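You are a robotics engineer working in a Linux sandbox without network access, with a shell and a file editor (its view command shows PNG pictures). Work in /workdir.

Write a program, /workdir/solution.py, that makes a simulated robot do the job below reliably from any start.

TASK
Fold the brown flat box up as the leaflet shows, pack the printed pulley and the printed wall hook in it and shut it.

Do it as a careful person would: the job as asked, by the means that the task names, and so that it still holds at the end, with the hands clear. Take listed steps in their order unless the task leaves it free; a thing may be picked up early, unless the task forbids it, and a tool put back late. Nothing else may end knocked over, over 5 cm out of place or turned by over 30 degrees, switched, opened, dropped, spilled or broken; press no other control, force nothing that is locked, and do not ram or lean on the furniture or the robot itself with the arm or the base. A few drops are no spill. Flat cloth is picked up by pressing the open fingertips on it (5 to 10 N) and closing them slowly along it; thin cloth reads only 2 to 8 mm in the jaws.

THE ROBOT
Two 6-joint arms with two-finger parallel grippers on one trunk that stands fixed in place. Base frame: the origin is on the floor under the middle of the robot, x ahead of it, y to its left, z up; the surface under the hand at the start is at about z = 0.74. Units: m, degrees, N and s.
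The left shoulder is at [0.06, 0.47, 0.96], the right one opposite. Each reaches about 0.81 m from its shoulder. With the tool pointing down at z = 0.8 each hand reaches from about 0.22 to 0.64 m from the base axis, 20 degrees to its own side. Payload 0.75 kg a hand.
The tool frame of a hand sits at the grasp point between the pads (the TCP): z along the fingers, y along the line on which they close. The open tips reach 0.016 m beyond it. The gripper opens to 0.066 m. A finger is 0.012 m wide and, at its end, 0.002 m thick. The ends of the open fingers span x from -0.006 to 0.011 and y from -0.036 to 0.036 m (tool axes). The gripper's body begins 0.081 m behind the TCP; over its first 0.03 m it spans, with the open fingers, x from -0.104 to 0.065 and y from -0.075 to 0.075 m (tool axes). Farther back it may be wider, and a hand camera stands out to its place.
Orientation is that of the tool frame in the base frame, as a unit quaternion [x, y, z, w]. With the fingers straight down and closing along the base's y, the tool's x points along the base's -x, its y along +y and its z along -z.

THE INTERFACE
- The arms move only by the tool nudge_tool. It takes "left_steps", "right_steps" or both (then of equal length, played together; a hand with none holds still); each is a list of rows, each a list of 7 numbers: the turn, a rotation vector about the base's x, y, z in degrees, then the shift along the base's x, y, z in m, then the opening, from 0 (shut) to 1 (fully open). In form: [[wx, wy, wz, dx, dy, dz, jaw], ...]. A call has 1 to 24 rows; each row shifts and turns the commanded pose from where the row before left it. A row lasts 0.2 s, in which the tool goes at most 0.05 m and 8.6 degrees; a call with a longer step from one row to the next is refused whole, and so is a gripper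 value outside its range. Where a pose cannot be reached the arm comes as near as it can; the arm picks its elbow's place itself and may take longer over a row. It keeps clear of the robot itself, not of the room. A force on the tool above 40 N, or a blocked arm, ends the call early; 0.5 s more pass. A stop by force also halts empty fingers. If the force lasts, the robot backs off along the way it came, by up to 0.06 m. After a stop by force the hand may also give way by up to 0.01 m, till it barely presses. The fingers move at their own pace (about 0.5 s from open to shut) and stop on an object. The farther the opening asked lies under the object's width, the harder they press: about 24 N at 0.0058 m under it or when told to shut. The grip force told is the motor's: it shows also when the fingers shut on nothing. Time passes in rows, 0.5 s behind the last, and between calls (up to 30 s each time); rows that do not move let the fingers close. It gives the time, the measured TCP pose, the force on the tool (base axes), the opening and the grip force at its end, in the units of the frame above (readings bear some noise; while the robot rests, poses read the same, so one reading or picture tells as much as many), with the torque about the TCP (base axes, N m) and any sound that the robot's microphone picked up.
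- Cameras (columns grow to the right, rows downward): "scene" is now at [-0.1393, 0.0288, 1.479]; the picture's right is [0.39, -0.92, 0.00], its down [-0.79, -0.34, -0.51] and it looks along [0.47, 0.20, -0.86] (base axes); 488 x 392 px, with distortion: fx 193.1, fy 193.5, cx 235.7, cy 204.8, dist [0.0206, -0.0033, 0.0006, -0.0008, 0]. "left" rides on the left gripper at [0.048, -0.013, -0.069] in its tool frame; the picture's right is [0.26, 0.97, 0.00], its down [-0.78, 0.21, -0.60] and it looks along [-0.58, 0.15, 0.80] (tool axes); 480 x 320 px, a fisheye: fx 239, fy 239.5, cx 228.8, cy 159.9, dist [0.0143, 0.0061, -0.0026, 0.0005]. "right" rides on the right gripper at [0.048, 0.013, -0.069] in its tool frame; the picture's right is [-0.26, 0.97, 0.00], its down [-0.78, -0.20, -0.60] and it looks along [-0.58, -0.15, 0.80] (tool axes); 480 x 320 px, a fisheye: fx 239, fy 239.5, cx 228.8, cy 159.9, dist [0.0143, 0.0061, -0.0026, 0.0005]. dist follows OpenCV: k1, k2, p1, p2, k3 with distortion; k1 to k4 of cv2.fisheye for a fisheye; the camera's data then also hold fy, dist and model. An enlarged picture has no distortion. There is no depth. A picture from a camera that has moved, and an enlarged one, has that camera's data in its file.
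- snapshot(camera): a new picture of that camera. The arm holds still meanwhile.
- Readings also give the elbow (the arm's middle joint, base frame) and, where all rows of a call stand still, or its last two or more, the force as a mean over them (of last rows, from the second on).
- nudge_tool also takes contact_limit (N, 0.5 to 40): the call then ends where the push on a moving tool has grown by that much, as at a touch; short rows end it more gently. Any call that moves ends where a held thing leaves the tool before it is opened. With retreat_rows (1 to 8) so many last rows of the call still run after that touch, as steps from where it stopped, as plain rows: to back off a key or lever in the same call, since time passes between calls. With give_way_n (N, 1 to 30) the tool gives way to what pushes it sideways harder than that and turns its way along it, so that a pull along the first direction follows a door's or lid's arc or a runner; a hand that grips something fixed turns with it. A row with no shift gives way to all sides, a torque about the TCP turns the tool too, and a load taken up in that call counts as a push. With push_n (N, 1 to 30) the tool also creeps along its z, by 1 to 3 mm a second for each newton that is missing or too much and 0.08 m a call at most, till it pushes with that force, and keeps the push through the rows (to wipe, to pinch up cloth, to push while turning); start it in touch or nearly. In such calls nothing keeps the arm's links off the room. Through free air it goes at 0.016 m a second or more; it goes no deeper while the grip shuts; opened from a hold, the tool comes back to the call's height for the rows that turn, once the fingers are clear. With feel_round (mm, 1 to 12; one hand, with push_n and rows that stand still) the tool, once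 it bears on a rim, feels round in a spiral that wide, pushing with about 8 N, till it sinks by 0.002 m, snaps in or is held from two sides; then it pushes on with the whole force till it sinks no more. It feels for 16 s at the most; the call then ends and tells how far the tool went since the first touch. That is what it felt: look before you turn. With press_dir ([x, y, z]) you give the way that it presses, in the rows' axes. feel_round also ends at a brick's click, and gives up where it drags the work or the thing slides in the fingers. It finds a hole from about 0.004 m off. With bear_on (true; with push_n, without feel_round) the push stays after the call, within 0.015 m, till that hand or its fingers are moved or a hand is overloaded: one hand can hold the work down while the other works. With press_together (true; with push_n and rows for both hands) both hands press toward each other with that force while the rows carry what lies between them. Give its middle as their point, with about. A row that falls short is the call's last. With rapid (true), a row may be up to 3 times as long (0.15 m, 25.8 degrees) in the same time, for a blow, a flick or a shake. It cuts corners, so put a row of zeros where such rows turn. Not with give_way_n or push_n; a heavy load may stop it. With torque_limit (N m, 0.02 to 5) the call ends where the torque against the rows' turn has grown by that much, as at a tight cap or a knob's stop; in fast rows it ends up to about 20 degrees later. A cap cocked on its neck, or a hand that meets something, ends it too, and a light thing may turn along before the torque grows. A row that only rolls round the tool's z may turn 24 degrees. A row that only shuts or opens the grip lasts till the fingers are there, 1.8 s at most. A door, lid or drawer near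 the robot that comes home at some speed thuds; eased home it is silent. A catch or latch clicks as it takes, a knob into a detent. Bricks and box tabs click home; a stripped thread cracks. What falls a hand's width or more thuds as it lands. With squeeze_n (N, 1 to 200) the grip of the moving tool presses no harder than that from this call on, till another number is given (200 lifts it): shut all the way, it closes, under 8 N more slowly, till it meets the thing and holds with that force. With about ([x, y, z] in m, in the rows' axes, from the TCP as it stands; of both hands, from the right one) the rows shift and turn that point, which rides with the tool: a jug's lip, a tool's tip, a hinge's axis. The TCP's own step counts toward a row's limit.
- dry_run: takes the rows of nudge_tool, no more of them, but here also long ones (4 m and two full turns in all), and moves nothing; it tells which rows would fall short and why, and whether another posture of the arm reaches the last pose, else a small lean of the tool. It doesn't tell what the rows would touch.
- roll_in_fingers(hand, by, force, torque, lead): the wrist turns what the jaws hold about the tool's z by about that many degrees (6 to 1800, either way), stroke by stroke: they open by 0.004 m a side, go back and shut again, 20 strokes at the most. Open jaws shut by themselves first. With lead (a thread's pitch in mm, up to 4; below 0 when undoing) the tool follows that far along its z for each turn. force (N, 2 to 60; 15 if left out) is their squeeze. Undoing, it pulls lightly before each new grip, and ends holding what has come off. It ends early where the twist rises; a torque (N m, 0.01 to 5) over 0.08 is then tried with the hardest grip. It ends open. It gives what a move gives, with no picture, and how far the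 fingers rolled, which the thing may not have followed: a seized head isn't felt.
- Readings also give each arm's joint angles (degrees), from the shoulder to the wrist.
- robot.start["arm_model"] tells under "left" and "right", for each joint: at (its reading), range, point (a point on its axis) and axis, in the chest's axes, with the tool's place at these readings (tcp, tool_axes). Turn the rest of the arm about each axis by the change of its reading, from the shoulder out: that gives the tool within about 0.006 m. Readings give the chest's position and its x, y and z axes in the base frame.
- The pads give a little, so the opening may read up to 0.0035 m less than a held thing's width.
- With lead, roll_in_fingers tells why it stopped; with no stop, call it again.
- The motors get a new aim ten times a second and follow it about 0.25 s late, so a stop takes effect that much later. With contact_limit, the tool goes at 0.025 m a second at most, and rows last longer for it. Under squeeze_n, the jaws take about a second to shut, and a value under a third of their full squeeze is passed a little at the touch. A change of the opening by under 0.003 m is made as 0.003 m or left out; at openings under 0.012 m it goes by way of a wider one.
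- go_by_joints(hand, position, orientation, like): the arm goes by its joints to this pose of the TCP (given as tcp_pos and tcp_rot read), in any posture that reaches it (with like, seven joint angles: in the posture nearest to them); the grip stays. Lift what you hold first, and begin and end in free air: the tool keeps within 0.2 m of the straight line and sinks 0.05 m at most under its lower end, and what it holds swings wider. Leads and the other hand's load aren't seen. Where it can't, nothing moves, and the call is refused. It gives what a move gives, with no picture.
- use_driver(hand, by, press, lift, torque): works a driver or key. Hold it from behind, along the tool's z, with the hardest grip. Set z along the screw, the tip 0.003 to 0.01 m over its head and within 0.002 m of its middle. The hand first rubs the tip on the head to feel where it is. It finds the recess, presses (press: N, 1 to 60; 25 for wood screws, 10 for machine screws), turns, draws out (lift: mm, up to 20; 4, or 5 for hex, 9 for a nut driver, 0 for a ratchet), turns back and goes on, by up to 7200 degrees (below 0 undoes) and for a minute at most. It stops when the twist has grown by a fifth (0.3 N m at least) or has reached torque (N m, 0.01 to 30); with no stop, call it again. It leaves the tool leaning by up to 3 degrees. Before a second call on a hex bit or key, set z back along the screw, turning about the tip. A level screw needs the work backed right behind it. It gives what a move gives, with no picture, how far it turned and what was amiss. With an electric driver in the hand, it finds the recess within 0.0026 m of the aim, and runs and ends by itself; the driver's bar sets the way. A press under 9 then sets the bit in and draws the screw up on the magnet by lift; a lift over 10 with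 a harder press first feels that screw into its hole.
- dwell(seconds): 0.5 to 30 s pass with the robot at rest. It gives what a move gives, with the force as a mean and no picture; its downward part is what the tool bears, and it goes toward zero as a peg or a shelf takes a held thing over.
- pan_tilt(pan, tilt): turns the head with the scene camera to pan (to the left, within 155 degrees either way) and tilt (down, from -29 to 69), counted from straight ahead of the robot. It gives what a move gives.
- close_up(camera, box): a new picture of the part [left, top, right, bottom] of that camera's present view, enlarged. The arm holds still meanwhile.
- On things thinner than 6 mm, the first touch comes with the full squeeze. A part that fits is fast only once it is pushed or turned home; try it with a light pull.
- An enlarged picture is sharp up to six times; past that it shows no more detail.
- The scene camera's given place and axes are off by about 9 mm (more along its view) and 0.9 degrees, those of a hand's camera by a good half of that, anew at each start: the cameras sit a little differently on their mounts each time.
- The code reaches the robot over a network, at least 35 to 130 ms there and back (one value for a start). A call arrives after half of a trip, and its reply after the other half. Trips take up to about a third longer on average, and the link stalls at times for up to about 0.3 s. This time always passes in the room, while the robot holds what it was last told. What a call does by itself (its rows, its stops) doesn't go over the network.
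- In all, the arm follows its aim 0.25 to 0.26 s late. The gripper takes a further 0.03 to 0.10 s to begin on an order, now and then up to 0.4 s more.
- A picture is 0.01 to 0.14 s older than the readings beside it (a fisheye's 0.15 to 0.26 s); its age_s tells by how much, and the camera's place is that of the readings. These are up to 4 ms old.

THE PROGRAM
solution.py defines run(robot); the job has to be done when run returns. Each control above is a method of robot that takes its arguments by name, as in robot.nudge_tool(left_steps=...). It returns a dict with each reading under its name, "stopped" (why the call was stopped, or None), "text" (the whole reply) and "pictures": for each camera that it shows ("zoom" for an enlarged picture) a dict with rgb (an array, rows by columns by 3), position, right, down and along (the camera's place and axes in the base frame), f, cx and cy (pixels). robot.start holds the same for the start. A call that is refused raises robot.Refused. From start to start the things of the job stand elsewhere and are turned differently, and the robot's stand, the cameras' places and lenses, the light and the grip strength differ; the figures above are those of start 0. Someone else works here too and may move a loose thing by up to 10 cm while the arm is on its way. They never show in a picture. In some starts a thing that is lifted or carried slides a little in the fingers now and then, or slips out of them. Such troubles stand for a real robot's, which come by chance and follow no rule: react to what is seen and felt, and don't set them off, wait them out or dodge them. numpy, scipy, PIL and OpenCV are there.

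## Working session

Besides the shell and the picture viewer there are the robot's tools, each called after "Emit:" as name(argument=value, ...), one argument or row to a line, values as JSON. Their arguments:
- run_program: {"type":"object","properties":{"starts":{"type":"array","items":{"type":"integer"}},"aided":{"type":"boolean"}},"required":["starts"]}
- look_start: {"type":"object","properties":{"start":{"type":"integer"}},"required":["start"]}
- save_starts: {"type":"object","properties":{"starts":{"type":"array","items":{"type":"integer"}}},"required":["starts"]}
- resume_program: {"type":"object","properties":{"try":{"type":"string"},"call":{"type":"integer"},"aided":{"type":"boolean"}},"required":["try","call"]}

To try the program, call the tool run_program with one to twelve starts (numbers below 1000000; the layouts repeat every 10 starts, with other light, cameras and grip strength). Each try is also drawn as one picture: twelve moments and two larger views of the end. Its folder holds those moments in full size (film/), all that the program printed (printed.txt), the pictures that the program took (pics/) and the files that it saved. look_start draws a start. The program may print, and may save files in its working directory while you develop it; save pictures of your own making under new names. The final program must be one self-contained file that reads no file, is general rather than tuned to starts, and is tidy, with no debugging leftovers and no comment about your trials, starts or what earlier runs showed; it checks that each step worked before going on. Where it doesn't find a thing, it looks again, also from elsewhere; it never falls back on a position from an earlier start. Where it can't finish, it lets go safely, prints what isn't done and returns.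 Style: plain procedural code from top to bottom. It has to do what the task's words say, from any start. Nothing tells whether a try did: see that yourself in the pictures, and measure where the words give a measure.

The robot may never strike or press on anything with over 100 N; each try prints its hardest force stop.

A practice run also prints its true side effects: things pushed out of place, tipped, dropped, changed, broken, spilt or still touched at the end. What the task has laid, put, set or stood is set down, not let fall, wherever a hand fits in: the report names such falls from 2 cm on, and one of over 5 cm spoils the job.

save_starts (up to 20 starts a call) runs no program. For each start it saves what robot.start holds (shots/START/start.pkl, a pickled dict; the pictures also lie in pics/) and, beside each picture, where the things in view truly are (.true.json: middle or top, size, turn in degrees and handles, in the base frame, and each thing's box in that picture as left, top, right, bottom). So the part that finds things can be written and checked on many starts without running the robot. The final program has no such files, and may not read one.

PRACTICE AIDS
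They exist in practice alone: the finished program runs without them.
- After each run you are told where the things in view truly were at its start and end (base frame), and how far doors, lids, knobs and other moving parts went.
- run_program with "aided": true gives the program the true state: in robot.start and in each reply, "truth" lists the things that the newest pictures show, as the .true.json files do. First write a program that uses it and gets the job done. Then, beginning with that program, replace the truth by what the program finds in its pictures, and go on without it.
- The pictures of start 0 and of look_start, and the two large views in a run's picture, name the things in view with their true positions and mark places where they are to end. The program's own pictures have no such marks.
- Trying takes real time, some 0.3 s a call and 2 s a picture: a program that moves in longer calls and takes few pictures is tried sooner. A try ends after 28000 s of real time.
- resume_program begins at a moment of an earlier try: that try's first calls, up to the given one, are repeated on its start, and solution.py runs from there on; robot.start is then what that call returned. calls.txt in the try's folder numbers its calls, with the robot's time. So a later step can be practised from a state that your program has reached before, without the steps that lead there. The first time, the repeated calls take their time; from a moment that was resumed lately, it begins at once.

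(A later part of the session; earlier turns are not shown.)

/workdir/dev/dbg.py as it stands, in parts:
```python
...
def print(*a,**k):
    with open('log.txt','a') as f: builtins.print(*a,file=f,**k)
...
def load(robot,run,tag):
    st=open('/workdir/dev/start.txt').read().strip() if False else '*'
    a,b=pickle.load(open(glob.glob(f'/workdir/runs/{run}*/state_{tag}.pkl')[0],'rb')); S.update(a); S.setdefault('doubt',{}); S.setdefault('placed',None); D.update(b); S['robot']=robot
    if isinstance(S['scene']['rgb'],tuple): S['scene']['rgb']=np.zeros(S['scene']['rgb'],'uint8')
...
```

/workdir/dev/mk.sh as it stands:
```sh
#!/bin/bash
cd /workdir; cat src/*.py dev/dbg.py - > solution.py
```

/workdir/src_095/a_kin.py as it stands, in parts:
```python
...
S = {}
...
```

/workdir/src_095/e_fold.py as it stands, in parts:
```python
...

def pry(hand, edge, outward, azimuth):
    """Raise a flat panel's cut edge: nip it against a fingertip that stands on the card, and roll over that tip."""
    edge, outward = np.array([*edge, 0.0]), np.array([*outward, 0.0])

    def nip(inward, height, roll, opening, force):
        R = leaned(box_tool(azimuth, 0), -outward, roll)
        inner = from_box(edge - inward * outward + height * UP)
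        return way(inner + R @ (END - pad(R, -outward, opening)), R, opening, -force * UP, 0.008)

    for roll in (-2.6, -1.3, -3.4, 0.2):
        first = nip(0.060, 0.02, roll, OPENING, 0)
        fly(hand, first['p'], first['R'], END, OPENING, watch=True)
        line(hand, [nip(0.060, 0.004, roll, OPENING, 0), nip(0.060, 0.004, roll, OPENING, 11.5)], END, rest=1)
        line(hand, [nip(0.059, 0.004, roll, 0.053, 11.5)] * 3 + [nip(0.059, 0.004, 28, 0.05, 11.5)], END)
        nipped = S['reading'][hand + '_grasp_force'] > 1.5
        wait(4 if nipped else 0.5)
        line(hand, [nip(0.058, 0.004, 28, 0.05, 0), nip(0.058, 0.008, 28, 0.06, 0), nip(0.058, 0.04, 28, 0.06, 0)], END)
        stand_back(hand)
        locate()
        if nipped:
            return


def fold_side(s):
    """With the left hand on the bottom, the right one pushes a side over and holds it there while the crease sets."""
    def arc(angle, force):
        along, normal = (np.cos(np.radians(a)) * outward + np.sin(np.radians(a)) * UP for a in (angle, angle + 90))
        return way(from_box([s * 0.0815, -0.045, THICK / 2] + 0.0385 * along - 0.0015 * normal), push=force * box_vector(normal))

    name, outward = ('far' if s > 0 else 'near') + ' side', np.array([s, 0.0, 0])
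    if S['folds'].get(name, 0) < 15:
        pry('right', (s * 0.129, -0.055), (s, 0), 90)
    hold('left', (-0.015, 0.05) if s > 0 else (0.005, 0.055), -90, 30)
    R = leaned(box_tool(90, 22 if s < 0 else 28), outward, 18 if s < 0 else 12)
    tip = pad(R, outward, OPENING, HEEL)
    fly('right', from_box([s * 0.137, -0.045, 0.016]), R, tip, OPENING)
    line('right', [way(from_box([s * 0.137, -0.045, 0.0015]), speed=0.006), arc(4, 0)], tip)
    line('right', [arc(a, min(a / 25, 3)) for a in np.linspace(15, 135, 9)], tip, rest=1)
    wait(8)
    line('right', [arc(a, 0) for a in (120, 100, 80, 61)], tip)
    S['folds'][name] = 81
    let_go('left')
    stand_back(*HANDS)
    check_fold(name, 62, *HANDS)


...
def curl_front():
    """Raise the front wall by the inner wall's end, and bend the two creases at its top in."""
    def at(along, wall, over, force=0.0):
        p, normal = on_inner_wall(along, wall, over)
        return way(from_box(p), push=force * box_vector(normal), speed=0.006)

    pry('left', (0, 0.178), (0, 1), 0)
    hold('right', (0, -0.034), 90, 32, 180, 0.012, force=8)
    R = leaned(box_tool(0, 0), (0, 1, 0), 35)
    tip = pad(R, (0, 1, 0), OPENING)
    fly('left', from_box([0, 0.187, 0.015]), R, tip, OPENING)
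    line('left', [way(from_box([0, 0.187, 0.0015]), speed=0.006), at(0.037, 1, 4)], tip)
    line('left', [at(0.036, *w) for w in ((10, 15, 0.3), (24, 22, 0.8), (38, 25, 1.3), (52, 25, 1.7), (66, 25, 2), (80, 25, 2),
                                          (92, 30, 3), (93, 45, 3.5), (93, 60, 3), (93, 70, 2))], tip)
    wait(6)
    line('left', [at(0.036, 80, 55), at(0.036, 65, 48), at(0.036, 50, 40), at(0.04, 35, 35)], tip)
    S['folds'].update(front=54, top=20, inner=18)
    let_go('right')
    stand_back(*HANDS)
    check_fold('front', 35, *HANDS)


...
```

```bash
cd /workdir; for f in runs/097_*/log.txt; do echo $f; grep " pry:" $f | cut -c1-130 | head -12; done | head -130
```

```text
runs/097_start12347/log.txt
76 pry:12 r [-103 -55 2] e [-1 -0 -1] F [-1 -5 28] g66.0/0 box [-2 2 1] 0/0
77 pry:13 r [-94 -54 15] e [-2 1 -1] F [-11 -14 25] g47.3/0 box [-2 2 1] 0/0 sN=4
79 pry:16 r [-97 -56 50] e [1 -1 -4] F [-0 -2 -8] g59.8/0 box [3 3 1] 0/0
87 pry:12 r [-102 -56 2] e [0 -1 -1] F [-0 -3 25] g65.7/0 box [-2 1 1] 0/0
88 pry:13 r [-96 -55 16] e [-4 0 0] F [-13 -17 26] g52.5/6 box [-1 2 1] 0/0 sN=38
90 pry:16 r [-98 -55 50] e [-1 -0 -4] F [-1 -1 -7] g59.7/0 box [4 3 1] 0/0 sN=18
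132 pry:12 r [101 -56 2] e [-1 -1 -0] F [-4 -5 28] g64.6/0 box [-2 1 2] 0/0
133 pry:13 r [97 -57 17] e [5 -2 1] F [12 14 10] g53.2/7 box [-1 2 1] -1/0 sF=36
135 pry:16 r [97 -55 52] e [-0 -0 -2] F [-2 -2 -8] g59.8/0 box [-5 2 1] 0/0 sF=16
223 pry:12 l [-0 153 2] e [-0 2 -0] F [-0 1 27] g65.5/0 box [-3 1 1] 1/0
224 pry:13 l [1 147 17] e [1 6 1] F [-15 19 27] g53.6/6 box [-2 4 1] 1/0 T=16 I=21
226 pry:16 l [-0 146 50] e [-0 -1 -4] F [-3 3 -8] g59.5/0 box [-1 -4 2] 1/0 T=2 I=7
runs/097_start3335/log.txt
61 pry:12 r [-102 -54 2] e [-0 1 -0] F [3 7 29] g66.0/0 box [1 -3 1] 0/0
62 pry:13 r [-98 -53 17] e [-6 2 1] F [-14 -18 26] g52.0/4 box [-1 -3 1] 0/0 sN=36
64 pry:16 r [-99 -55 49] e [-1 -0 -5] F [0 1 -8] g59.8/0 box [3 -2 2] 0/0 sN=16
106 pry:12 r [103 -55 4] e [1 0 1] F [-9 -12 25] g66.0/0 box [2 -3 2] -0/0
107 pry:13 r [98 -56 17] e [5 -1 1] F [11 15 12] g53.0/6 box [2 -3 1] -1/0 sF=35
109 pry:16 r [98 -54 51] e [1 1 -3] F [-1 -4 -8] g60.2/0 box [-2 -2 1] -0/0 sF=16
197 pry:12 l [-1 151 -0] e [-1 0 -3] F [-1 1 25] g65.6/0 box [-0 -3 1] 0/0
198 pry:13 l [2 144 13] e [2 3 -3] F [-8 12 20] g47.9/0 box [1 -5 2] 0/0
200 pry:16 l [1 147 51] e [1 0 -3] F [-2 2 -8] g60.2/0 box [1 -13 2] 0/0
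208 pry:12 l [-1 151 1] e [-1 0 -3] F [5 -5 22] g66.0/0 box [0 -3 2] 0/0
209 pry:13 l [-0 144 14] e [-0 3 -2] F [-14 14 23] g49.0/0 box [0 -1 1] 0/0 I=3
211 pry:16 l [0 147 50] e [0 1 -4] F [-4 3 -8] g60.2/0 box [1 -5 2] 0/0
runs/097_start41230/log.txt
76 pry:12 r [-103 -54 1] e [-1 1 -1] F [0 -1 23] g65.7/0 box [2 8 1] 1/0
77 pry:13 r [-97 -54 14] e [-5 1 -2] F [-13 -14 22] g48.0/0 box [1 8 1] 1/0 sN=8
79 pry:16 r [-98 -55 49] e [-0 -0 -5] F [-2 -2 -8] g60.2/0 box [3 8 1] 1/0
87 pry:12 r [-102 -54 1] e [-0 1 -2] F [2 12 26] g65.6/0 box [2 8 1] 1/0
99 pry:12 r [-103 -57 1] e [-1 -2 -1] F [1 2 25] g65.5/0 box [2 8 1] 1/0
100 pry:13 r [-98 -57 15] e [-6 -2 -1] F [-14 -17 24] g52.6/3 box [-2 8 1] 1/0 sN=46
102 pry:16 r [-97 -57 51] e [0 -2 -3] F [5 5 -8] g60.3/0 box [7 10 1] 1/0 sN=23
144 pry:12 r [101 -56 0] e [-1 -1 -2] F [2 2 24] g65.9/0 box [2 8 1] 1/0
145 pry:13 r [94 -57 14] e [2 -2 -1] F [10 14 12] g49.2/0 box [-0 7 1] 0/0 sF=4
147 pry:16 r [98 -55 50] e [0 -0 -4] F [0 0 -8] g60.0/0 box [-3 8 1] 0/0
155 pry:12 r [101 -55 1] e [-1 -0 -3] F [13 17 23] g65.6/0 box [0 7 1] 1/0
156 pry:13 r [95 -57 15] e [3 -2 -1] F [9 15 10] g52.2/4 box [-1 8 1] 1/0 sF=38
runs/097_start450018/log.txt
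76 pry:12 r [-102 -55 2] e [0 0 -1] F [4 7 28] g65.8/0 box [4 -1 1] 0/0
77 pry:13 r [-97 -53 15] e [-5 2 -0] F [-14 -16 25] g48.1/0 box [5 -1 1] 0/0
79 pry:16 r [-98 -56 50] e [-1 -1 -4] F [2 3 -7] g60.4/0 box [11 0 2] -1/0
87 pry:12 r [-102 -55 3] e [-0 -0 -1] F [-1 1 26] g65.8/0 box [3 -2 1] -1/0
88 pry:13 r [-97 -54 16] e [-5 1 -0] F [-15 -19 26] g47.9/0 box [6 -1 1] -1/0
90 pry:16 r [-98 -54 50] e [-0 1 -4] F [1 1 -8] g60.1/0 box [12 0 2] -1/0
98 pry:12 r [-102 -55 3] e [-0 -0 1] F [2 3 30] g65.5/0 box [4 -2 2] -0/0
99 pry:13 r [-102 -53 16] e [-10 2 0] F [-17 -20 27] g49.8/0 box [3 -0 1] -0/0
101 pry:16 r [-100 -55 50] e [-2 -0 -5] F [-2 -4 -8] g59.8/0 box [10 1 1] -0/0
109 pry:12 r [-102 -55 3] e [-0 -0 -1] F [0 3 25] g65.5/0 box [4 -2 1] -0/0
110 pry:13 r [-95 -55 16] e [-3 0 -0] F [-13 -19 25] g49.3/0 box [3 -1 1] -0/0 sN=8
112 pry:16 r [-99 -55 50] e [-2 -0 -4] F [-0 1 -7] g60.4/0 box [6 -0 1] -0/0
runs/097_start5553/log.txt
61 pry:12 r [-102 -57 2] e [-0 -2 -0] F [-7 -15 25] g65.4/0 box [-3 -4 1] -0/0
62 pry:13 r [-96 -54 16] e [-4 1 -0] F [-15 -15 25] g48.7/0 box [-1 -2 1] -0/0 sN=8
64 pry:16 r [-98 -55 50] e [-1 0 -4] F [2 2 -8] g60.1/0 box [3 -0 1] -0/0
72 pry:12 r [-102 -55 3] e [0 -0 -1] F [-2 -5 24] g65.9/0 box [-3 -4 1] 0/0
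73 pry:13 r [-96 -54 17] e [-4 1 1] F [-15 -17 26] g53.0/6 box [-3 -4 1] -1/0 sN=44
75 pry:16 r [-99 -56 50] e [-1 -1 -4] F [-2 -2 -8] g60.4/0 box [3 -2 1] -1/0 sN=22
117 pry:12 r [102 -55 3] e [0 -0 0] F [1 2 27] g65.8/0 box [-3 -4 1] -0/0
118 pry:13 r [97 -57 16] e [5 -2 1] F [10 13 13] g51.7/5 box [-3 -4 1] -1/0 sF=34
120 pry:16 r [98 -56 49] e [0 -1 -5] F [-0 -1 -8] g60.2/0 box [-7 -4 1] -1/0 sF=15
223 pry:12 l [-1 152 1] e [-1 1 -2] F [9 -6 28] g65.8/0 box [-4 -3 1] -0/0
224 pry:13 l [0 146 16] e [0 5 0] F [-13 16 26] g54.2/9 box [-3 -2 1] -0/0 T=15 I=22
226 pry:16 l [0 147 51] e [0 0 -3] F [4 -5 -7] g60.5/0 box [-2 -10 2] -0/0 T=0 I=8
runs/097_start612344/log.txt
76 pry:12 r [-104 -56 1] e [-2 -1 -1] F [-1 -4 29] g66.0/0 box [3 -1 1] 0/0
77 pry:13 r [-98 -54 15] e [-6 1 -1] F [-14 -17 26] g47.9/0 box [5 -1 1] 0/0
79 pry:16 r [-98 -56 48] e [-0 -1 -6] F [-2 -1 -8] g60.4/0 box [10 1 1] 0/0
87 pry:12 r [-103 -57 2] e [-1 -2 -1] F [2 5 27] g66.0/0 box [3 -1 1] 0/0
88 pry:13 r [-97 -55 15] e [-5 -0 -1] F [-14 -17 25] g47.9/0 box [6 -0 1] 0/0
90 pry:16 r [-98 -56 49] e [-0 -1 -5] F [-1 -2 -8] g60.1/0 box [11 2 1] 0/0
98 pry:12 r [-103 -57 1] e [-1 -2 -1] F [4 6 29] g65.7/0 box [3 -1 1] 0/0
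99 pry:13 r [-99 -55 16] e [-7 -0 0] F [-14 -17 25] g53.1/7 box [1 -1 1] 0/0 sN=37
101 pry:16 r [-99 -57 49] e [-1 -2 -5] F [-1 -2 -8] g59.4/0 box [8 1 2] 0/0 sN=17
143 pry:12 r [101 -56 2] e [-1 -1 -1] F [8 11 26] g64.4/0 box [4 -2 2] 1/0
144 pry:13 r [95 -58 15] e [3 -3 -1] F [10 13 11] g48.5/0 box [0 -1 1] -0/0 sF=6
146 pry:16 r [98 -56 52] e [1 -1 -3] F [0 0 -8] g59.7/0 box [-1 -1 1] -0/0
runs/097_start7771/log.txt
76 pry:12 r [-104 -56 2] e [-2 -1 -1] F [-3 -11 27] g65.9/0 box [-7 4 1] 1/0
77 pry:13 r [-98 -54 16] e [-6 1 1] F [-16 -18 26] g54.2/9 box [-9 5 1] 0/0 sN=37
79 pry:16 r [-98 -56 49] e [-0 -1 -5] F [-2 -3 -8] g60.5/0 box [-3 6 1] 0/0 sN=17
121 pry:12 r [103 -55 2] e [1 0 -1] F [14 17 26] g65.5/0 box [-7 3 1] 1/0
122 pry:13 r [96 -57 16] e [4 -2 -0] F [10 14 11] g52.6/5 box [-8 3 1] -0/0 sF=35
124 pry:16 r [97 -56 50] e [-0 -1 -4] F [-1 -2 -8] g60.1/0 box [-10 2 1] -0/0 sF=16
212 pry:12 l [-0 153 2] e [-0 2 -0] F [-6 4 28] g65.9/0 box [-8 5 1] 1/0
224 pry:12 l [-1 153 2] e [-1 2 -1] F [-4 0 28] g65.5/0 box [-8 5 2] 1/0
225 pry:13 l [1 147 16] e [1 6 1] F [-15 17 27] g52.6/8 box [-6 7 1] 1/0 T=15 I=21
227 pry:16 l [0 147 51] e [0 1 -3] F [-1 0 -7] g60.1/0 box [-6 -0 2] 0/0 T=0 I=7
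runs/097_start88806/log.txt
61 pry:12 r [-103 -54 2] e [-1 1 -1] F [0 1 28] g65.6/0 box [4 2 2] 1/0
62 pry:13 r [-99 -54 16] e [-7 1 0] F [-17 -19 26] g52.9/9 box [1 2 1] -0/0 sN=36
64 pry:16 r [-98 -56 48] e [-1 -1 -6] F [-2 -2 -8] g60.5/0 box [8 4 2] -0/0 sN=16
106 pry:12 r [102 -54 1] e [0 1 -1] F [8 10 25] g65.6/0 box [3 2 1] 0/0
107 pry:13 r [95 -56 15] e [3 -1 -1] F [9 13 11] g49.1/0 box [2 2 1] -1/0 sF=7
109 pry:16 r [98 -55 50] e [1 0 -5] F [-0 -0 -8] g60.2/0 box [-0 3 1] -1/0
117 pry:12 r [101 -55 2] e [-1 0 -1] F [-5 -8 23] g65.9/0 box [3 2 1] 0/0
118 pry:13 r [96 -56 16] e [4 -1 -0] F [11 16 11] g51.8/4 box [3 2 1] -1/0 sF=42
120 pry:16 r [99 -55 50] e [1 -0 -5] F [-2 -4 -8] g59.7/0 box [0 2 2] -1/0 sF=21
208 pry:12 l [-1 152 -1] e [-1 1 -3] F [0 -2 23] g65.9/0 box [3 1 1] 0/0
209 pry:13 l [-1 146 14] e [-1 5 -2] F [-15 15 25] g52.9/6 box [3 0 2] 0/0 T=17 I=18
211 pry:16 l [-1 147 49] e [-1 1 -5] F [-0 1 -8] g60.5/0 box [3 -5 2] -1/0 T=4 I=6
runs/097_start90212/log.txt
76 pry:12 r [-101 -55 0] e [1 -0 -2] F [4 5 26] g65.9/0 box [-3 -5 1] -1/0
77 pry:13 r [-97 -53 15] e [-5 2 -1] F [-15 -17 24] g51.8/1 box [-2 -4 1] -1/0 sN=36
79 pry:16 r [-98 -55 48] e [-1 -0 -6] F [-1 -2 -9] g60.2/0 box [1 -3 1] -1/0 sN=14
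87 pry:12 r [-103 -56 1] e [-1 -1 -2] F [-2 -4 24] g65.9/0 box [-4 -5 1] -0/0
88 pry:13 r [-95 -55 15] e [-3 -0 -1] F [-15 -19 26] g52.1/2 box [-5 -4 1] -0/0 sN=51
90 pry:16 r [-98 -55 47] e [-0 0 -7] F [1 0 -8] g59.7/0 box [-2 -3 2] -0/0 sN=24
98 pry:12 r [-102 -56 1] e [-0 -1 -1] F [5 9 28] g65.6/0 box [-4 -5 2] -0/0
99 pry:13 r [-97 -54 15] e [-5 1 -1] F [-14 -17 25] g50.2/3 box [-6 -3 1] -0/0 sN=52
101 pry:16 r [-97 -55 45] e [0 -0 -9] F [-1 -1 -9] g59.9/0 box [-1 -2 1] -0/0 sN=27
143 pry:12 r [103 -56 2] e [1 -1 -1] F [-14 -19 27] g64.8/0 box [-4 -4 2] -0/0
144 pry:13 r [99 -57 16] e [7 -2 0] F [12 14 12] g52.7/6 box [-1 -4 1] -0/0 sF=36
146 pry:16 r [98 -54 49] e [0 1 -5] F [-1 -1 -9] g59.7/0 box [-5 -4 1] -0/0 sF=16
runs/097_start999999/log.txt
76 pry:12 r [-102 -55 1] e [-0 -0 -2] F [-0 -3 25] g65.6/0 box [-4 -1 2] -0/0
77 pry:13 r [-97 -54 14] e [-5 1 -2] F [-14 -14 22] g48.6/0 box [-3 -0 1] -0/0
79 pry:16 r [-98 -56 48] e [-0 -1 -6] F [1 1 -7] g59.8/0 box [2 -0 2] -0/0
87 pry:12 r [-102 -56 1] e [0 -1 -2] F [4 7 27] g65.6/0 box [-5 -2 1] -0/0
88 pry:13 r [-95 -54 14] e [-3 1 -2] F [-14 -15 23] g48.6/0 box [-5 -1 1] -0/0 sN=9
90 pry:16 r [-98 -56 49] e [-1 -1 -5] F [-1 -1 -7] g59.5/0 box [-1 1 1] -0/0
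98 pry:12 r [-103 -57 1] e [-1 -2 -1] F [1 -4 27] g65.3/0 box [-5 -2 1] 0/0
99 pry:13 r [-100 -54 15] e [-8 1 -1] F [-15 -16 25] g50.7/0 box [-5 0 1] -1/0 sN=11
101 pry:16 r [-99 -57 50] e [-1 -2 -4] F [-1 -1 -8] g60.2/0 box [0 2 1] -1/0
109 pry:12 r [-104 -55 2] e [-2 0 -2] F [-4 -7 23] g66.0/0 box [-4 -2 1] -1/0
110 pry:13 r [-97 -55 15] e [-5 0 -1] F [-14 -17 24] g52.4/7 box [-6 -1 1] -1/0 sN=45
112 pry:16 r [-99 -55 50] e [-2 0 -5] F [-1 -2 -8] g59.8/0 box [1 -1 1] -1/0 sN=22
```

```bash
cd /workdir; cat > dev/prystat.py <<'EOF'
import sys,re,glob
for d in sorted(sum([glob.glob(f'runs/{a}_*/log.txt') for a in sys.argv[1:]],[])):
    out=[]
    for l in open(d):
        if l.startswith('=='):
            m=re.match(r'== (\d+) (.*) t=',l)
            if m and re.search('side up|front wall up',m.group(2)): out.append('| '+m.group(2).split()[2][:5]+':')
        elif 'passed its limit' in l and 'Trying' in l: out.append('STOP')
        elif 'Trying' in l: out.append('TRY('+l.split(': ')[1][:22].strip()+')')
        elif ' pry:13' in l:
            g=re.search(r'g([\d.]+)/(-?\d+)',l); a=re.findall(r' (?:sN|sF|I)=(\d+)',l)
            out.append(f"{g.group(1)}/{g.group(2)}"+(f"({a[0]})" if a else ''))
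    print(d[5:-8],' '.join(out))
EOF
python3 dev/prystat.py 088 089 090 091 092 093 094 095 097
```

```text
088_start0 | near: 47.5/0(4) 54.0/8(41) | far: 49.9/0 48.2/0(7) 53.3/4(40) | front: 54.7/10(22) STOP
088_start1 | near: 49.8/0 53.4/9(37) | far: 49.7/0(3) 49.0/0(5) 52.6/3(37) | front: 53.8/10(21) TRY(the front stands at on) TRY(the inner wall jammed.) TRY(the inner wall jammed.) TRY(the inner wall jammed.)
088_start3 | near: 47.7/0(3) 54.1/8(40) | far: 49.8/0(5) 51.7/4(40) | front: 54.7/9(21) TRY(the inner wall jammed.) TRY(the inner wall jammed.) TRY(the inner wall jammed.) TRY(the inner wall jammed.)
088_start4 | near: 49.0/0 54.7/9(38) | far: 48.4/0 53.1/6(35) | front: 54.9/12(23) TRY(the inner wall jammed.) TRY(the inner wall jammed.) TRY(the inner wall jammed.) TRY(the inner wall jammed.)
088_start5 | near: 47.8/0(4) 52.3/7(40) | far: 53.4/6(36) | front: 54.2/8(22) TRY(the inner wall jammed.) TRY(the inner wall jammed.) TRY(the inner wall jammed.) TRY(the inner wall jammed.)
088_start6 | near: 47.4/0(4) 52.4/4(40) | far: 49.0/0(4) 52.1/4(39) | front: 47.4/0 51.8/4(19) TRY(the box has moved.) TRY(the box has moved.) TRY(the box has moved.) TRY(the box has moved.)
088_start7 | near: 53.5/10(36) | far: 49.2/0(6) 51.0/2(40) | front: 55.1/12(23) TRY(the box has moved.) TRY(the box has moved.) TRY(the box has moved.) TRY(the box has moved.)
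088_start9 | near: 47.4/0(4) STOP 53.7/10(40) | far: 48.9/0 48.0/0(7) 52.5/5(40) | front: 54.3/10(22) TRY(the flap stands at onl) TRY(the front wall is not) TRY(the front wall is not)
089_start1 
090_start3 
091_start0 
092_start0 TRY(the box was not found.) TRY(the box was not found.) TRY(the box was not found.) TRY(the box was not found.)
093_start0 STOP TRY(the lid has sprung up.) STOP TRY(the lid has sprung up.)
094_start11 | near: 51.0/3(34) | far: 52.2/5(35) | front: 54.3/12(22) TRY(the box could not be m) TRY(the box could not be m) TRY(the box could not be m) TRY(the box could not be m) TRY(the box could not be m) TRY(the near wing is not b) TRY(the near wing is not b)
094_start13 | near: 51.4/2(35) | far: 52.6/4(34) | front: 48.5/0 54.5/10(23) TRY(the inner wall jammed.)
094_start14 | near: 47.3/0 48.3/0(8) 49.7/0 53.7/6(43) | far: STOP 53.0/5(41) | front: 54.6/11(23)
094_start15 | near: 46.7/0(6) 51.7/3(38) | far: 49.0/0(8) 52.1/3(42) | front: 54.7/9(23)
094_start16 | near: 54.0/8(36) | far: 48.3/0(8) 52.4/5(42) | front: 52.1/5(18)
094_start17 | near: 54.6/10(37) | far: 52.2/5(35) | front: 52.5/6(21)
095_start11 | near: 47.7/0 51.3/1(35) STOP 51.9/2(51) | far: 52.8/4(35) | front: 53.4/8(21)
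095_start13 | near: 48.0/0(6) 54.0/8(42) | far: 52.3/4(35) | front: 53.5/8(22)
095_start20 | near: 54.6/11(37) | far: 50.0/0 48.9/0(4) 53.1/6(40) | front: STOP 52.7/8(22)
095_start22 | near: 53.6/9(37) | far: 49.1/0 51.2/5(34) | front: 54.6/11(23)
095_start28 | near: 51.9/4(35) | far: 49.0/0(4) 51.9/3(38) | front: 54.3/8(22)
095_start29 | near: STOP 48.0/0 54.2/8(36) | far: 48.2/0(6) 51.6/3(39) | front: 54.5/10(22)
097_start12347 | near: 47.3/0(4) 52.5/6(38) | far: 53.2/7(36) | front: 53.6/6(21) TRY(the box was not found.) TRY(the box was not found.) TRY(the box was not found.) TRY(the box was not found.)
097_start3335 | near: 52.0/4(36) | far: 53.0/6(35) | front: 47.9/0 49.0/0(3) STOP 53.4/8(27)
097_start41230 | near: 48.0/0(8) STOP 52.6/3(46) | far: 49.2/0(4) 52.2/4(38) | front: 54.2/9(22)
097_start450018 | near: 48.1/0 47.9/0 49.8/0 49.3/0(8) | far: 52.4/4(35) | front: 52.5/6(21)
097_start5553 | near: 48.7/0(8) 53.0/6(44) | far: 51.7/5(34) | front: 54.2/9(22)
097_start612344 | near: 47.9/0 47.9/0 53.1/7(37) | far: 48.5/0(6) 50.5/2(34) | front: 53.5/9(21)
097_start7771 | near: 54.2/9(37) | far: 52.6/5(35) | front: STOP 52.6/8(21)
097_start88806 | near: 52.9/9(36) | far: 49.1/0(7) 51.8/4(42) | front: 52.9/6(18)
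097_start90212 | near: 51.8/1(36) 52.1/2(51) 50.2/3(52) | far: 52.7/6(36) | front: 53.5/10(22)
097_start999999 | near: 48.6/0 48.6/0(9) 50.7/0(11) 52.4/7(45) | far: 52.7/4(35) | front: STOP 54.1/11(23) TRY(the box was not found.) TRY(the box was not found.) TRY(the box was not found.) TRY(the box was not found.)
```

```bash
cd /workdir; cp -r src src_103; python3 - <<'EOF'
import re
s=open('src/e_fold.py').read()
s=s.replace('def pry(hand, edge, outward, azimuth):','def pry(hand, edge, outward, azimuth, press):')
s=s.replace('11.5','press')
s=s.replace("pry('right', (s * 0.129, -0.055), (s, 0), 90)","pry('right', (s * 0.129, -0.055), (s, 0), 90, 11.5)")
s=s.replace("pry('left', (0, 0.178), (0, 1), 0)","pry('left', (0, 0.178), (0, 1), 0, 11.5)")
open('src/e_fold.py','w').write(s)
EOF
grep -n "press" src/e_fold.py | head; dev/mk.sh <<'EOF'
def pick(robot,cands):
    pos=np.array(robot.start['pictures']['zoom']['position'])
    for run,tag in cands:
        load(robot,run,tag)
        if np.linalg.norm(S['scene']['told'][0]-pos)<1e-4: return run
    raise Exception('no state')
def run(robot):
    print('==',pick(robot,[('097_start7771',207),('097_start999999',255),('097_start3335',214),('095_start20',229)]))
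    try: pry('left', (0, 0.178), (0, 1), 0, 9.5)
    except Failed as e: print('FAILED',e)
EOF
```

```text
130:def pry(hand, edge, outward, azimuth, press):
142:        line(hand, [nip(0.060, 0.004, roll, OPENING, 0), nip(0.060, 0.004, roll, OPENING, press)], END, rest=1)
143:        line(hand, [nip(0.059, 0.004, roll, 0.053, press)] * 3 + [nip(0.059, 0.004, 28, 0.05, press)], END)
313:def press_ridge():
318:        with contextlib.suppress(Failed):
336:    press_ridge()
```

Emit:
resume_program(
  try="097_start7771",
  call=207,
  aided=true,
)

```text
start 7771: the program ran to its end; ended at 399 s after 11 calls; force stops 0; side effects: none; picture: runs/104_start7771/film.png
truly, at the start (base frame, m): brown flat box middle [0.481, 0.074, 0.741], turned 165.0 degrees; printed pulley middle [0.655, 0.1, 0.749], turned 90.0 degrees; brown flat box inside top [0.481, 0.072, 0.743], turned 165.0 degrees; printed wall hook middle [0.61, -0.205, 0.749], turned -101.0 degrees; brown flat box right lid wing middle [0.336, -0.093, 0.741], turned to 0.0 degrees (shut 90.0, open 0.0); planet gear middle [0.385, 0.695, 0.752], turned 101.0 degrees; brown flat box lid flap middle [0.405, -0.203, 0.741], turned to 0.0 degrees (shut 90.0, open 0.0); brown flat box lid middle [0.429, -0.115, 0.741], turned to 0.0 degrees (shut 90.0, open 0.0); planet gear middle [0.41, 0.772, 0.752], turned 112.0 degrees; brown flat box right back ear middle [0.353, 0.006, 0.741], turned to 0.0 degrees (shut 90.0, open 0.0); brown flat box back wall middle [0.454, -0.023, 0.741], turned to -0.0 degrees (shut 90.0, open 0.0); brown flat box left lid wing middle [0.52, -0.143, 0.741], turned to 0.0 degrees (shut 90.0, open 0.0); sun gear middle [0.385, 0.535, 0.769], turned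 -83.0 degrees; brown flat box left back ear middle [0.556, -0.051, 0.741], turned to 0.0 degrees (shut 90.0, open 0.0); brown flat box right side middle [0.379, 0.102, 0.741], turned to -0.0 degrees (shut 90.0, open 0.0); ring gear middle [0.56, 0.715, 0.748], turned -90.0 degrees
truly, at the end (base frame, m): brown flat box middle [0.421, 0.079, 0.742], turned 179.0 degrees; printed pulley middle [0.655, 0.1, 0.749], turned 90.0 degrees; brown flat box inside top [0.421, 0.077, 0.743], turned 179.0 degrees; printed wall hook middle [0.61, -0.205, 0.749], turned -101.0 degrees; brown flat box right front ear middle [0.365, 0.161, 0.77], turned to 74.6 degrees (shut 90.0, open 0.0); brown flat box left front ear middle [0.481, 0.158, 0.77], turned to 75.6 degrees (shut 90.0, open 0.0); brown flat box front wall middle [0.423, 0.18, 0.742], turned to -0.1 degrees (shut 90.0, open 0.0); brown flat box wall top middle [0.423, 0.207, 0.742], turned to 0.4 degrees (shut 90.0, open 0.0); brown flat box inner wall middle [0.424, 0.234, 0.745], turned to 7.5 degrees (shut 90.0, open 0.0); brown flat box right side middle [0.336, 0.08, 0.765], turned to 80.3 degrees (shut 90.0, open 0.0); folded teal t-shirt middle [0.392, -0.515, 0.771], turned -89.0 degrees; brown flat box lid flap middle [0.417, -0.208, 0.742], turned to 0.2 degrees (shut 90.0, open 0.0); brown flat box left side middle [0.507, 0.078, 0.765], turned to 79.1 degrees (shut 90.0, open 0.0); pin cap middle [0.375, 0.345, 0.746], turned 90.0 degrees; folded teal t-shirt middle [0.395, -0.511, 0.75], turned -91.0 degrees; brown flat box right back ear middle [0.361, 0.006, 0.77], turned to 89.1 degrees (shut 90.0, open 0.0)
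truly, parts that move: brown flat box right lid wing turns from 90 (shut) to 0 (open) degrees: 0 at the start, 0 to 0.6 on the way, 0.6 at the end; brown flat box lid flap turns from 90 (shut) to 0 (open) degrees: 0 at the start, 0 to 0.3 on the way, 0.2 at the end; brown flat box lid turns from 90 (shut) to 0 (open) degrees: 0 at the start, -0.2 to 0.1 on the way, -0 at the end; brown flat box right back ear turns from 90 (shut) to 0 (open) degrees: 0 at the start, -3.1 to 150.8 on the way, 89.1 at the end; brown flat box back wall turns from 90 (shut) to 0 (open) degrees: -0 at the start, -0.4 to 0.3 on the way, 0 at the end; brown flat box left lid wing turns from 90 (shut) to 0 (open) degrees: 0 at the start, 0 to 0.4 on the way, 0.4 at the end; brown flat box left back ear turns from 90 (shut) to 0 (open) degrees: 0 at the start, -0.9 to 151.4 on the way, 89.5 at the end; brown flat box right side turns from 90 (shut) to 0 (open) degrees: -0 at the start, -0 to 136 on the way, 80.3 at the end
```

Emit:
resume_program(
  try="097_start999999",
  call=255,
  aided=true,
)

```text
start 999999: the program ran to its end; ended at 460 s after 11 calls; force stops 0; side effects: none; picture: runs/105_start999999/film.png
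truly, at the start (base frame, m): brown flat box middle [0.421, -0.054, 0.741], turned -165.0 degrees; printed pulley middle [0.597, 0.15, 0.749], turned 81.0 degrees; brown flat box inside top [0.422, -0.055, 0.743], turned -165.0 degrees; printed wall hook middle [0.649, -0.184, 0.749], turned -116.0 degrees; planet gear middle [0.41, 0.772, 0.752], turned 112.0 degrees; planet gear middle [0.385, 0.695, 0.752], turned 101.0 degrees; ring gear middle [0.56, 0.715, 0.748], turned -90.0 degrees; sun gear middle [0.385, 0.535, 0.769], turned -83.0 degrees; gear set base middle [0.535, 0.54, 0.763], turned -90.0 degrees; folded teal t-shirt middle [0.392, -0.515, 0.771], turned -89.0 degrees; folded teal t-shirt middle [0.395, -0.511, 0.75], turned -91.0 degrees; pin cap middle [0.375, 0.455, 0.746], turned 90.0 degrees; pin cap middle [0.375, 0.4, 0.746], turned 90.0 degrees
truly, at the end (base frame, m): brown flat box middle [0.424, 0.073, 0.742], turned 178.0 degrees; printed pulley middle [0.597, 0.15, 0.749], turned 81.0 degrees; brown flat box inside top [0.424, 0.071, 0.743], turned 178.0 degrees; printed wall hook middle [0.649, -0.184, 0.749], turned -116.0 degrees; brown flat box right front ear middle [0.367, 0.156, 0.771], turned to 73.7 degrees (shut 90.0, open 0.0); brown flat box left front ear middle [0.484, 0.152, 0.77], turned to 75.7 degrees (shut 90.0, open 0.0); brown flat box inner wall middle [0.428, 0.228, 0.745], turned to 7.3 degrees (shut 90.0, open 0.0); brown flat box wall top middle [0.428, 0.201, 0.742], turned to 0.6 degrees (shut 90.0, open 0.0); brown flat box front wall middle [0.427, 0.174, 0.742], turned to -0.1 degrees (shut 90.0, open 0.0); brown flat box right side middle [0.338, 0.075, 0.765], turned to 78.3 degrees (shut 90.0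, open 0.0); brown flat box lid flap middle [0.416, -0.214, 0.742], turned to 0.2 degrees (shut 90.0, open 0.0); folded teal t-shirt middle [0.392, -0.515, 0.771], turned -89.0 degrees; pin cap middle [0.375, 0.345, 0.746], turned 90.0 degrees; brown flat box left side middle [0.51, 0.071, 0.765], turned to 79.9 degrees (shut 90.0, open 0.0); folded teal t-shirt middle [0.395, -0.511, 0.75], turned -91.0 degrees; brown flat box right back ear middle [0.362, 0.001, 0.77], turned to 88.4 degrees (shut 90.0, open 0.0)
truly, parts that move: brown flat box lid flap turns from 90 (shut) to 0 (open) degrees: 0 at the start, 0 to 0.3 on the way, 0.2 at the end; brown flat box right lid wing turns from 90 (shut) to 0 (open) degrees: 0 at the start, 0 to 0.4 on the way, 0.4 at the end; brown flat box lid turns from 90 (shut) to 0 (open) degrees: 0 at the start, -0.5 to 0.1 on the way, -0.1 at the end; brown flat box inner wall turns from 90 (shut) to 0 (open) degrees: 0 at the start, 0 to 22.9 on the way, 7.3 at the end; brown flat box wall top turns from 90 (shut) to 0 (open) degrees: -0 at the start, -0.2 to 14.6 on the way, 0.6 at the end; brown flat box front wall turns from 90 (shut) to 0 (open) degrees: -0 at the start, -0.2 to 0.7 on the way, -0.1 at the end; brown flat box right front ear turns from 90 (shut) to 0 (open) degrees: -0 at the start, -0.1 to 125.5 on the way, 73.7 at the end; brown flat box left front ear turns from 90 (shut) to 0 (open) degrees: -0 at the start, -1.2 to 128.8 on the way, 75.7 at the end
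```

Emit:
resume_program(
  try="097_start3335",
  call=214,
  aided=true,
)

```text
start 3335: the program ran to its end; ended at 426 s after 11 calls; force stops 0; side effects: none; picture: runs/106_start3335/film.png
truly, at the start (base frame, m): brown flat box middle [0.454, -0.07, 0.741], turned 161.0 degrees; printed pulley middle [0.663, 0.123, 0.749], turned 110.0 degrees; brown flat box inside top [0.453, -0.071, 0.743], turned 161.0 degrees; printed wall hook middle [0.657, -0.12, 0.749], turned -115.0 degrees; brown flat box right lid wing middle [0.3, -0.228, 0.741], turned to 0.0 degrees (shut 90.0, open 0.0); brown flat box lid middle [0.391, -0.256, 0.741], turned to 0.0 degrees (shut 90.0, open 0.0); planet gear middle [0.385, 0.695, 0.752], turned 101.0 degrees; brown flat box back wall middle [0.422, -0.165, 0.741], turned to -0.0 degrees (shut 90.0, open 0.0); brown flat box right back ear middle [0.322, -0.131, 0.741], turned to 0.0 degrees (shut 90.0, open 0.0); planet gear middle [0.41, 0.772, 0.752], turned 112.0 degrees; brown flat box lid flap middle [0.362, -0.342, 0.741], turned to 0.0 degrees (shut 90.0, open 0.0); brown flat box left lid wing middle [0.481, -0.289, 0.741], turned to 0.0 degrees (shut 90.0, open 0.0); sun gear middle [0.385, 0.535, 0.769], turned -83.0 degrees; brown flat box left back ear middle [0.522, -0.198, 0.741], turned to 0.0 degrees (shut 90.0, open 0.0); brown flat box right side middle [0.354, -0.036, 0.741], turned to 0.0 degrees (shut 90.0, open 0.0); ring gear middle [0.56, 0.715, 0.748], turned -90.0 degrees
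truly, at the end (base frame, m): brown flat box middle [0.433, 0.064, 0.742], turned 178.0 degrees; printed pulley middle [0.663, 0.123, 0.749], turned 110.0 degrees; brown flat box inside top [0.433, 0.062, 0.743], turned 178.0 degrees; printed wall hook middle [0.657, -0.12, 0.749], turned -115.0 degrees; brown flat box right front ear middle [0.377, 0.148, 0.77], turned to 71.1 degrees (shut 90.0, open 0.0); brown flat box inner wall middle [0.438, 0.218, 0.746], turned to 10.8 degrees (shut 90.0, open 0.0); brown flat box left front ear middle [0.493, 0.142, 0.77], turned to 75.7 degrees (shut 90.0, open 0.0); brown flat box wall top middle [0.437, 0.192, 0.742], turned to -0.1 degrees (shut 90.0, open 0.0); brown flat box front wall middle [0.436, 0.164, 0.742], turned to -0.0 degrees (shut 90.0, open 0.0); brown flat box right side middle [0.347, 0.066, 0.765], turned to 80.2 degrees (shut 90.0, open 0.0); brown flat box lid flap middle [0.423, -0.223, 0.742], turned to 0.3 degrees (shut 90.0, open 0.0); pin cap middle [0.375, 0.345, 0.746], turned 90.0 degrees; folded teal t-shirt middle [0.392, -0.515, 0.771], turned -89.0 degrees; brown flat box left side middle [0.518, 0.061, 0.765], turned to 80.1 degrees (shut 90.0, open 0.0); folded teal t-shirt middle [0.395, -0.51, 0.75], turned -91.0 degrees; gear crank middle [0.445, 0.372, 0.754], turned -90.0 degrees
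truly, parts that move: brown flat box right lid wing turns from 90 (shut) to 0 (open) degrees: 0 at the start, 0 to 0.7 on the way, 0.7 at the end; brown flat box lid turns from 90 (shut) to 0 (open) degrees: 0 at the start, -0.3 to 0.1 on the way, -0 at the end; brown flat box back wall turns from 90 (shut) to 0 (open) degrees: -0 at the start, -0.1 to 0.3 on the way, 0 at the end; brown flat box right back ear turns from 90 (shut) to 0 (open) degrees: 0 at the start, -3 to 148.6 on the way, 87.8 at the end; brown flat box lid flap turns from 90 (shut) to 0 (open) degrees: 0 at the start, 0 to 0.3 on the way, 0.3 at the end; brown flat box left lid wing turns from 90 (shut) to 0 (open) degrees: 0 at the start, 0 to 0.3 on the way, 0.3 at the end; brown flat box left back ear turns from 90 (shut) to 0 (open) degrees: 0 at the start, -2 to 149.3 on the way, 87.9 at the end; brown flat box right side turns from 90 (shut) to 0 (open) degrees: 0 at the start, 0 to 136 on the way, 80.2 at the end
```

```bash
cd /workdir; for d in runs/10[4-6]_*; do echo $d; grep "pry:1[23]\|FAILED\|==" $d/log.txt | cut -c1-140; done
```

```text
runs/104_start7771
== 097_start7771
212 pry:12 l [-1 153 2] e [-1 2 -0] F [-1 1 26] g65.9/0 box [-8 5 1] 1/0
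213 pry:13 l [2 147 16] e [2 5 1] F [-15 17 25] g52.6/8 box [-6 7 1] 1/0 T=15 I=21
runs/105_start999999
== 097_start999999
260 pry:12 l [-0 152 1] e [-0 2 -2] F [2 1 21] g66.0/0 box [-4 -1 1] -1/0
261 pry:13 l [0 147 16] e [0 6 0] F [-13 15 24] g53.0/9 box [-4 2 1] 0/0 T=15 I=22
runs/106_start3335
== 097_start3335
219 pry:12 l [-1 152 0] e [-1 1 -2] F [2 -2 21] g66.0/0 box [-1 -3 2] 1/0
220 pry:13 l [-0 145 15] e [-0 4 -1] F [-16 14 23] g53.7/8 box [0 -2 1] -0/0 T=14 I=26
```

```bash
cd /workdir; sed -i "s/pry('left', (0, 0.178), (0, 1), 0, 11.5)/pry('left', (0, 0.178), (0, 1), 0, 9.5)/; s/(s, 0), 90, 11.5)/(s, 0), 90, 11)/; s/for roll in (-2.6, -1.3, -3.4, 0.2):/for roll in (-2.0, -1.0, -3.0, 0.2):/" src/e_fold.py; dev/mk.sh </dev/null; python3 -m py_compile solution.py
```

```text
(no output)
```

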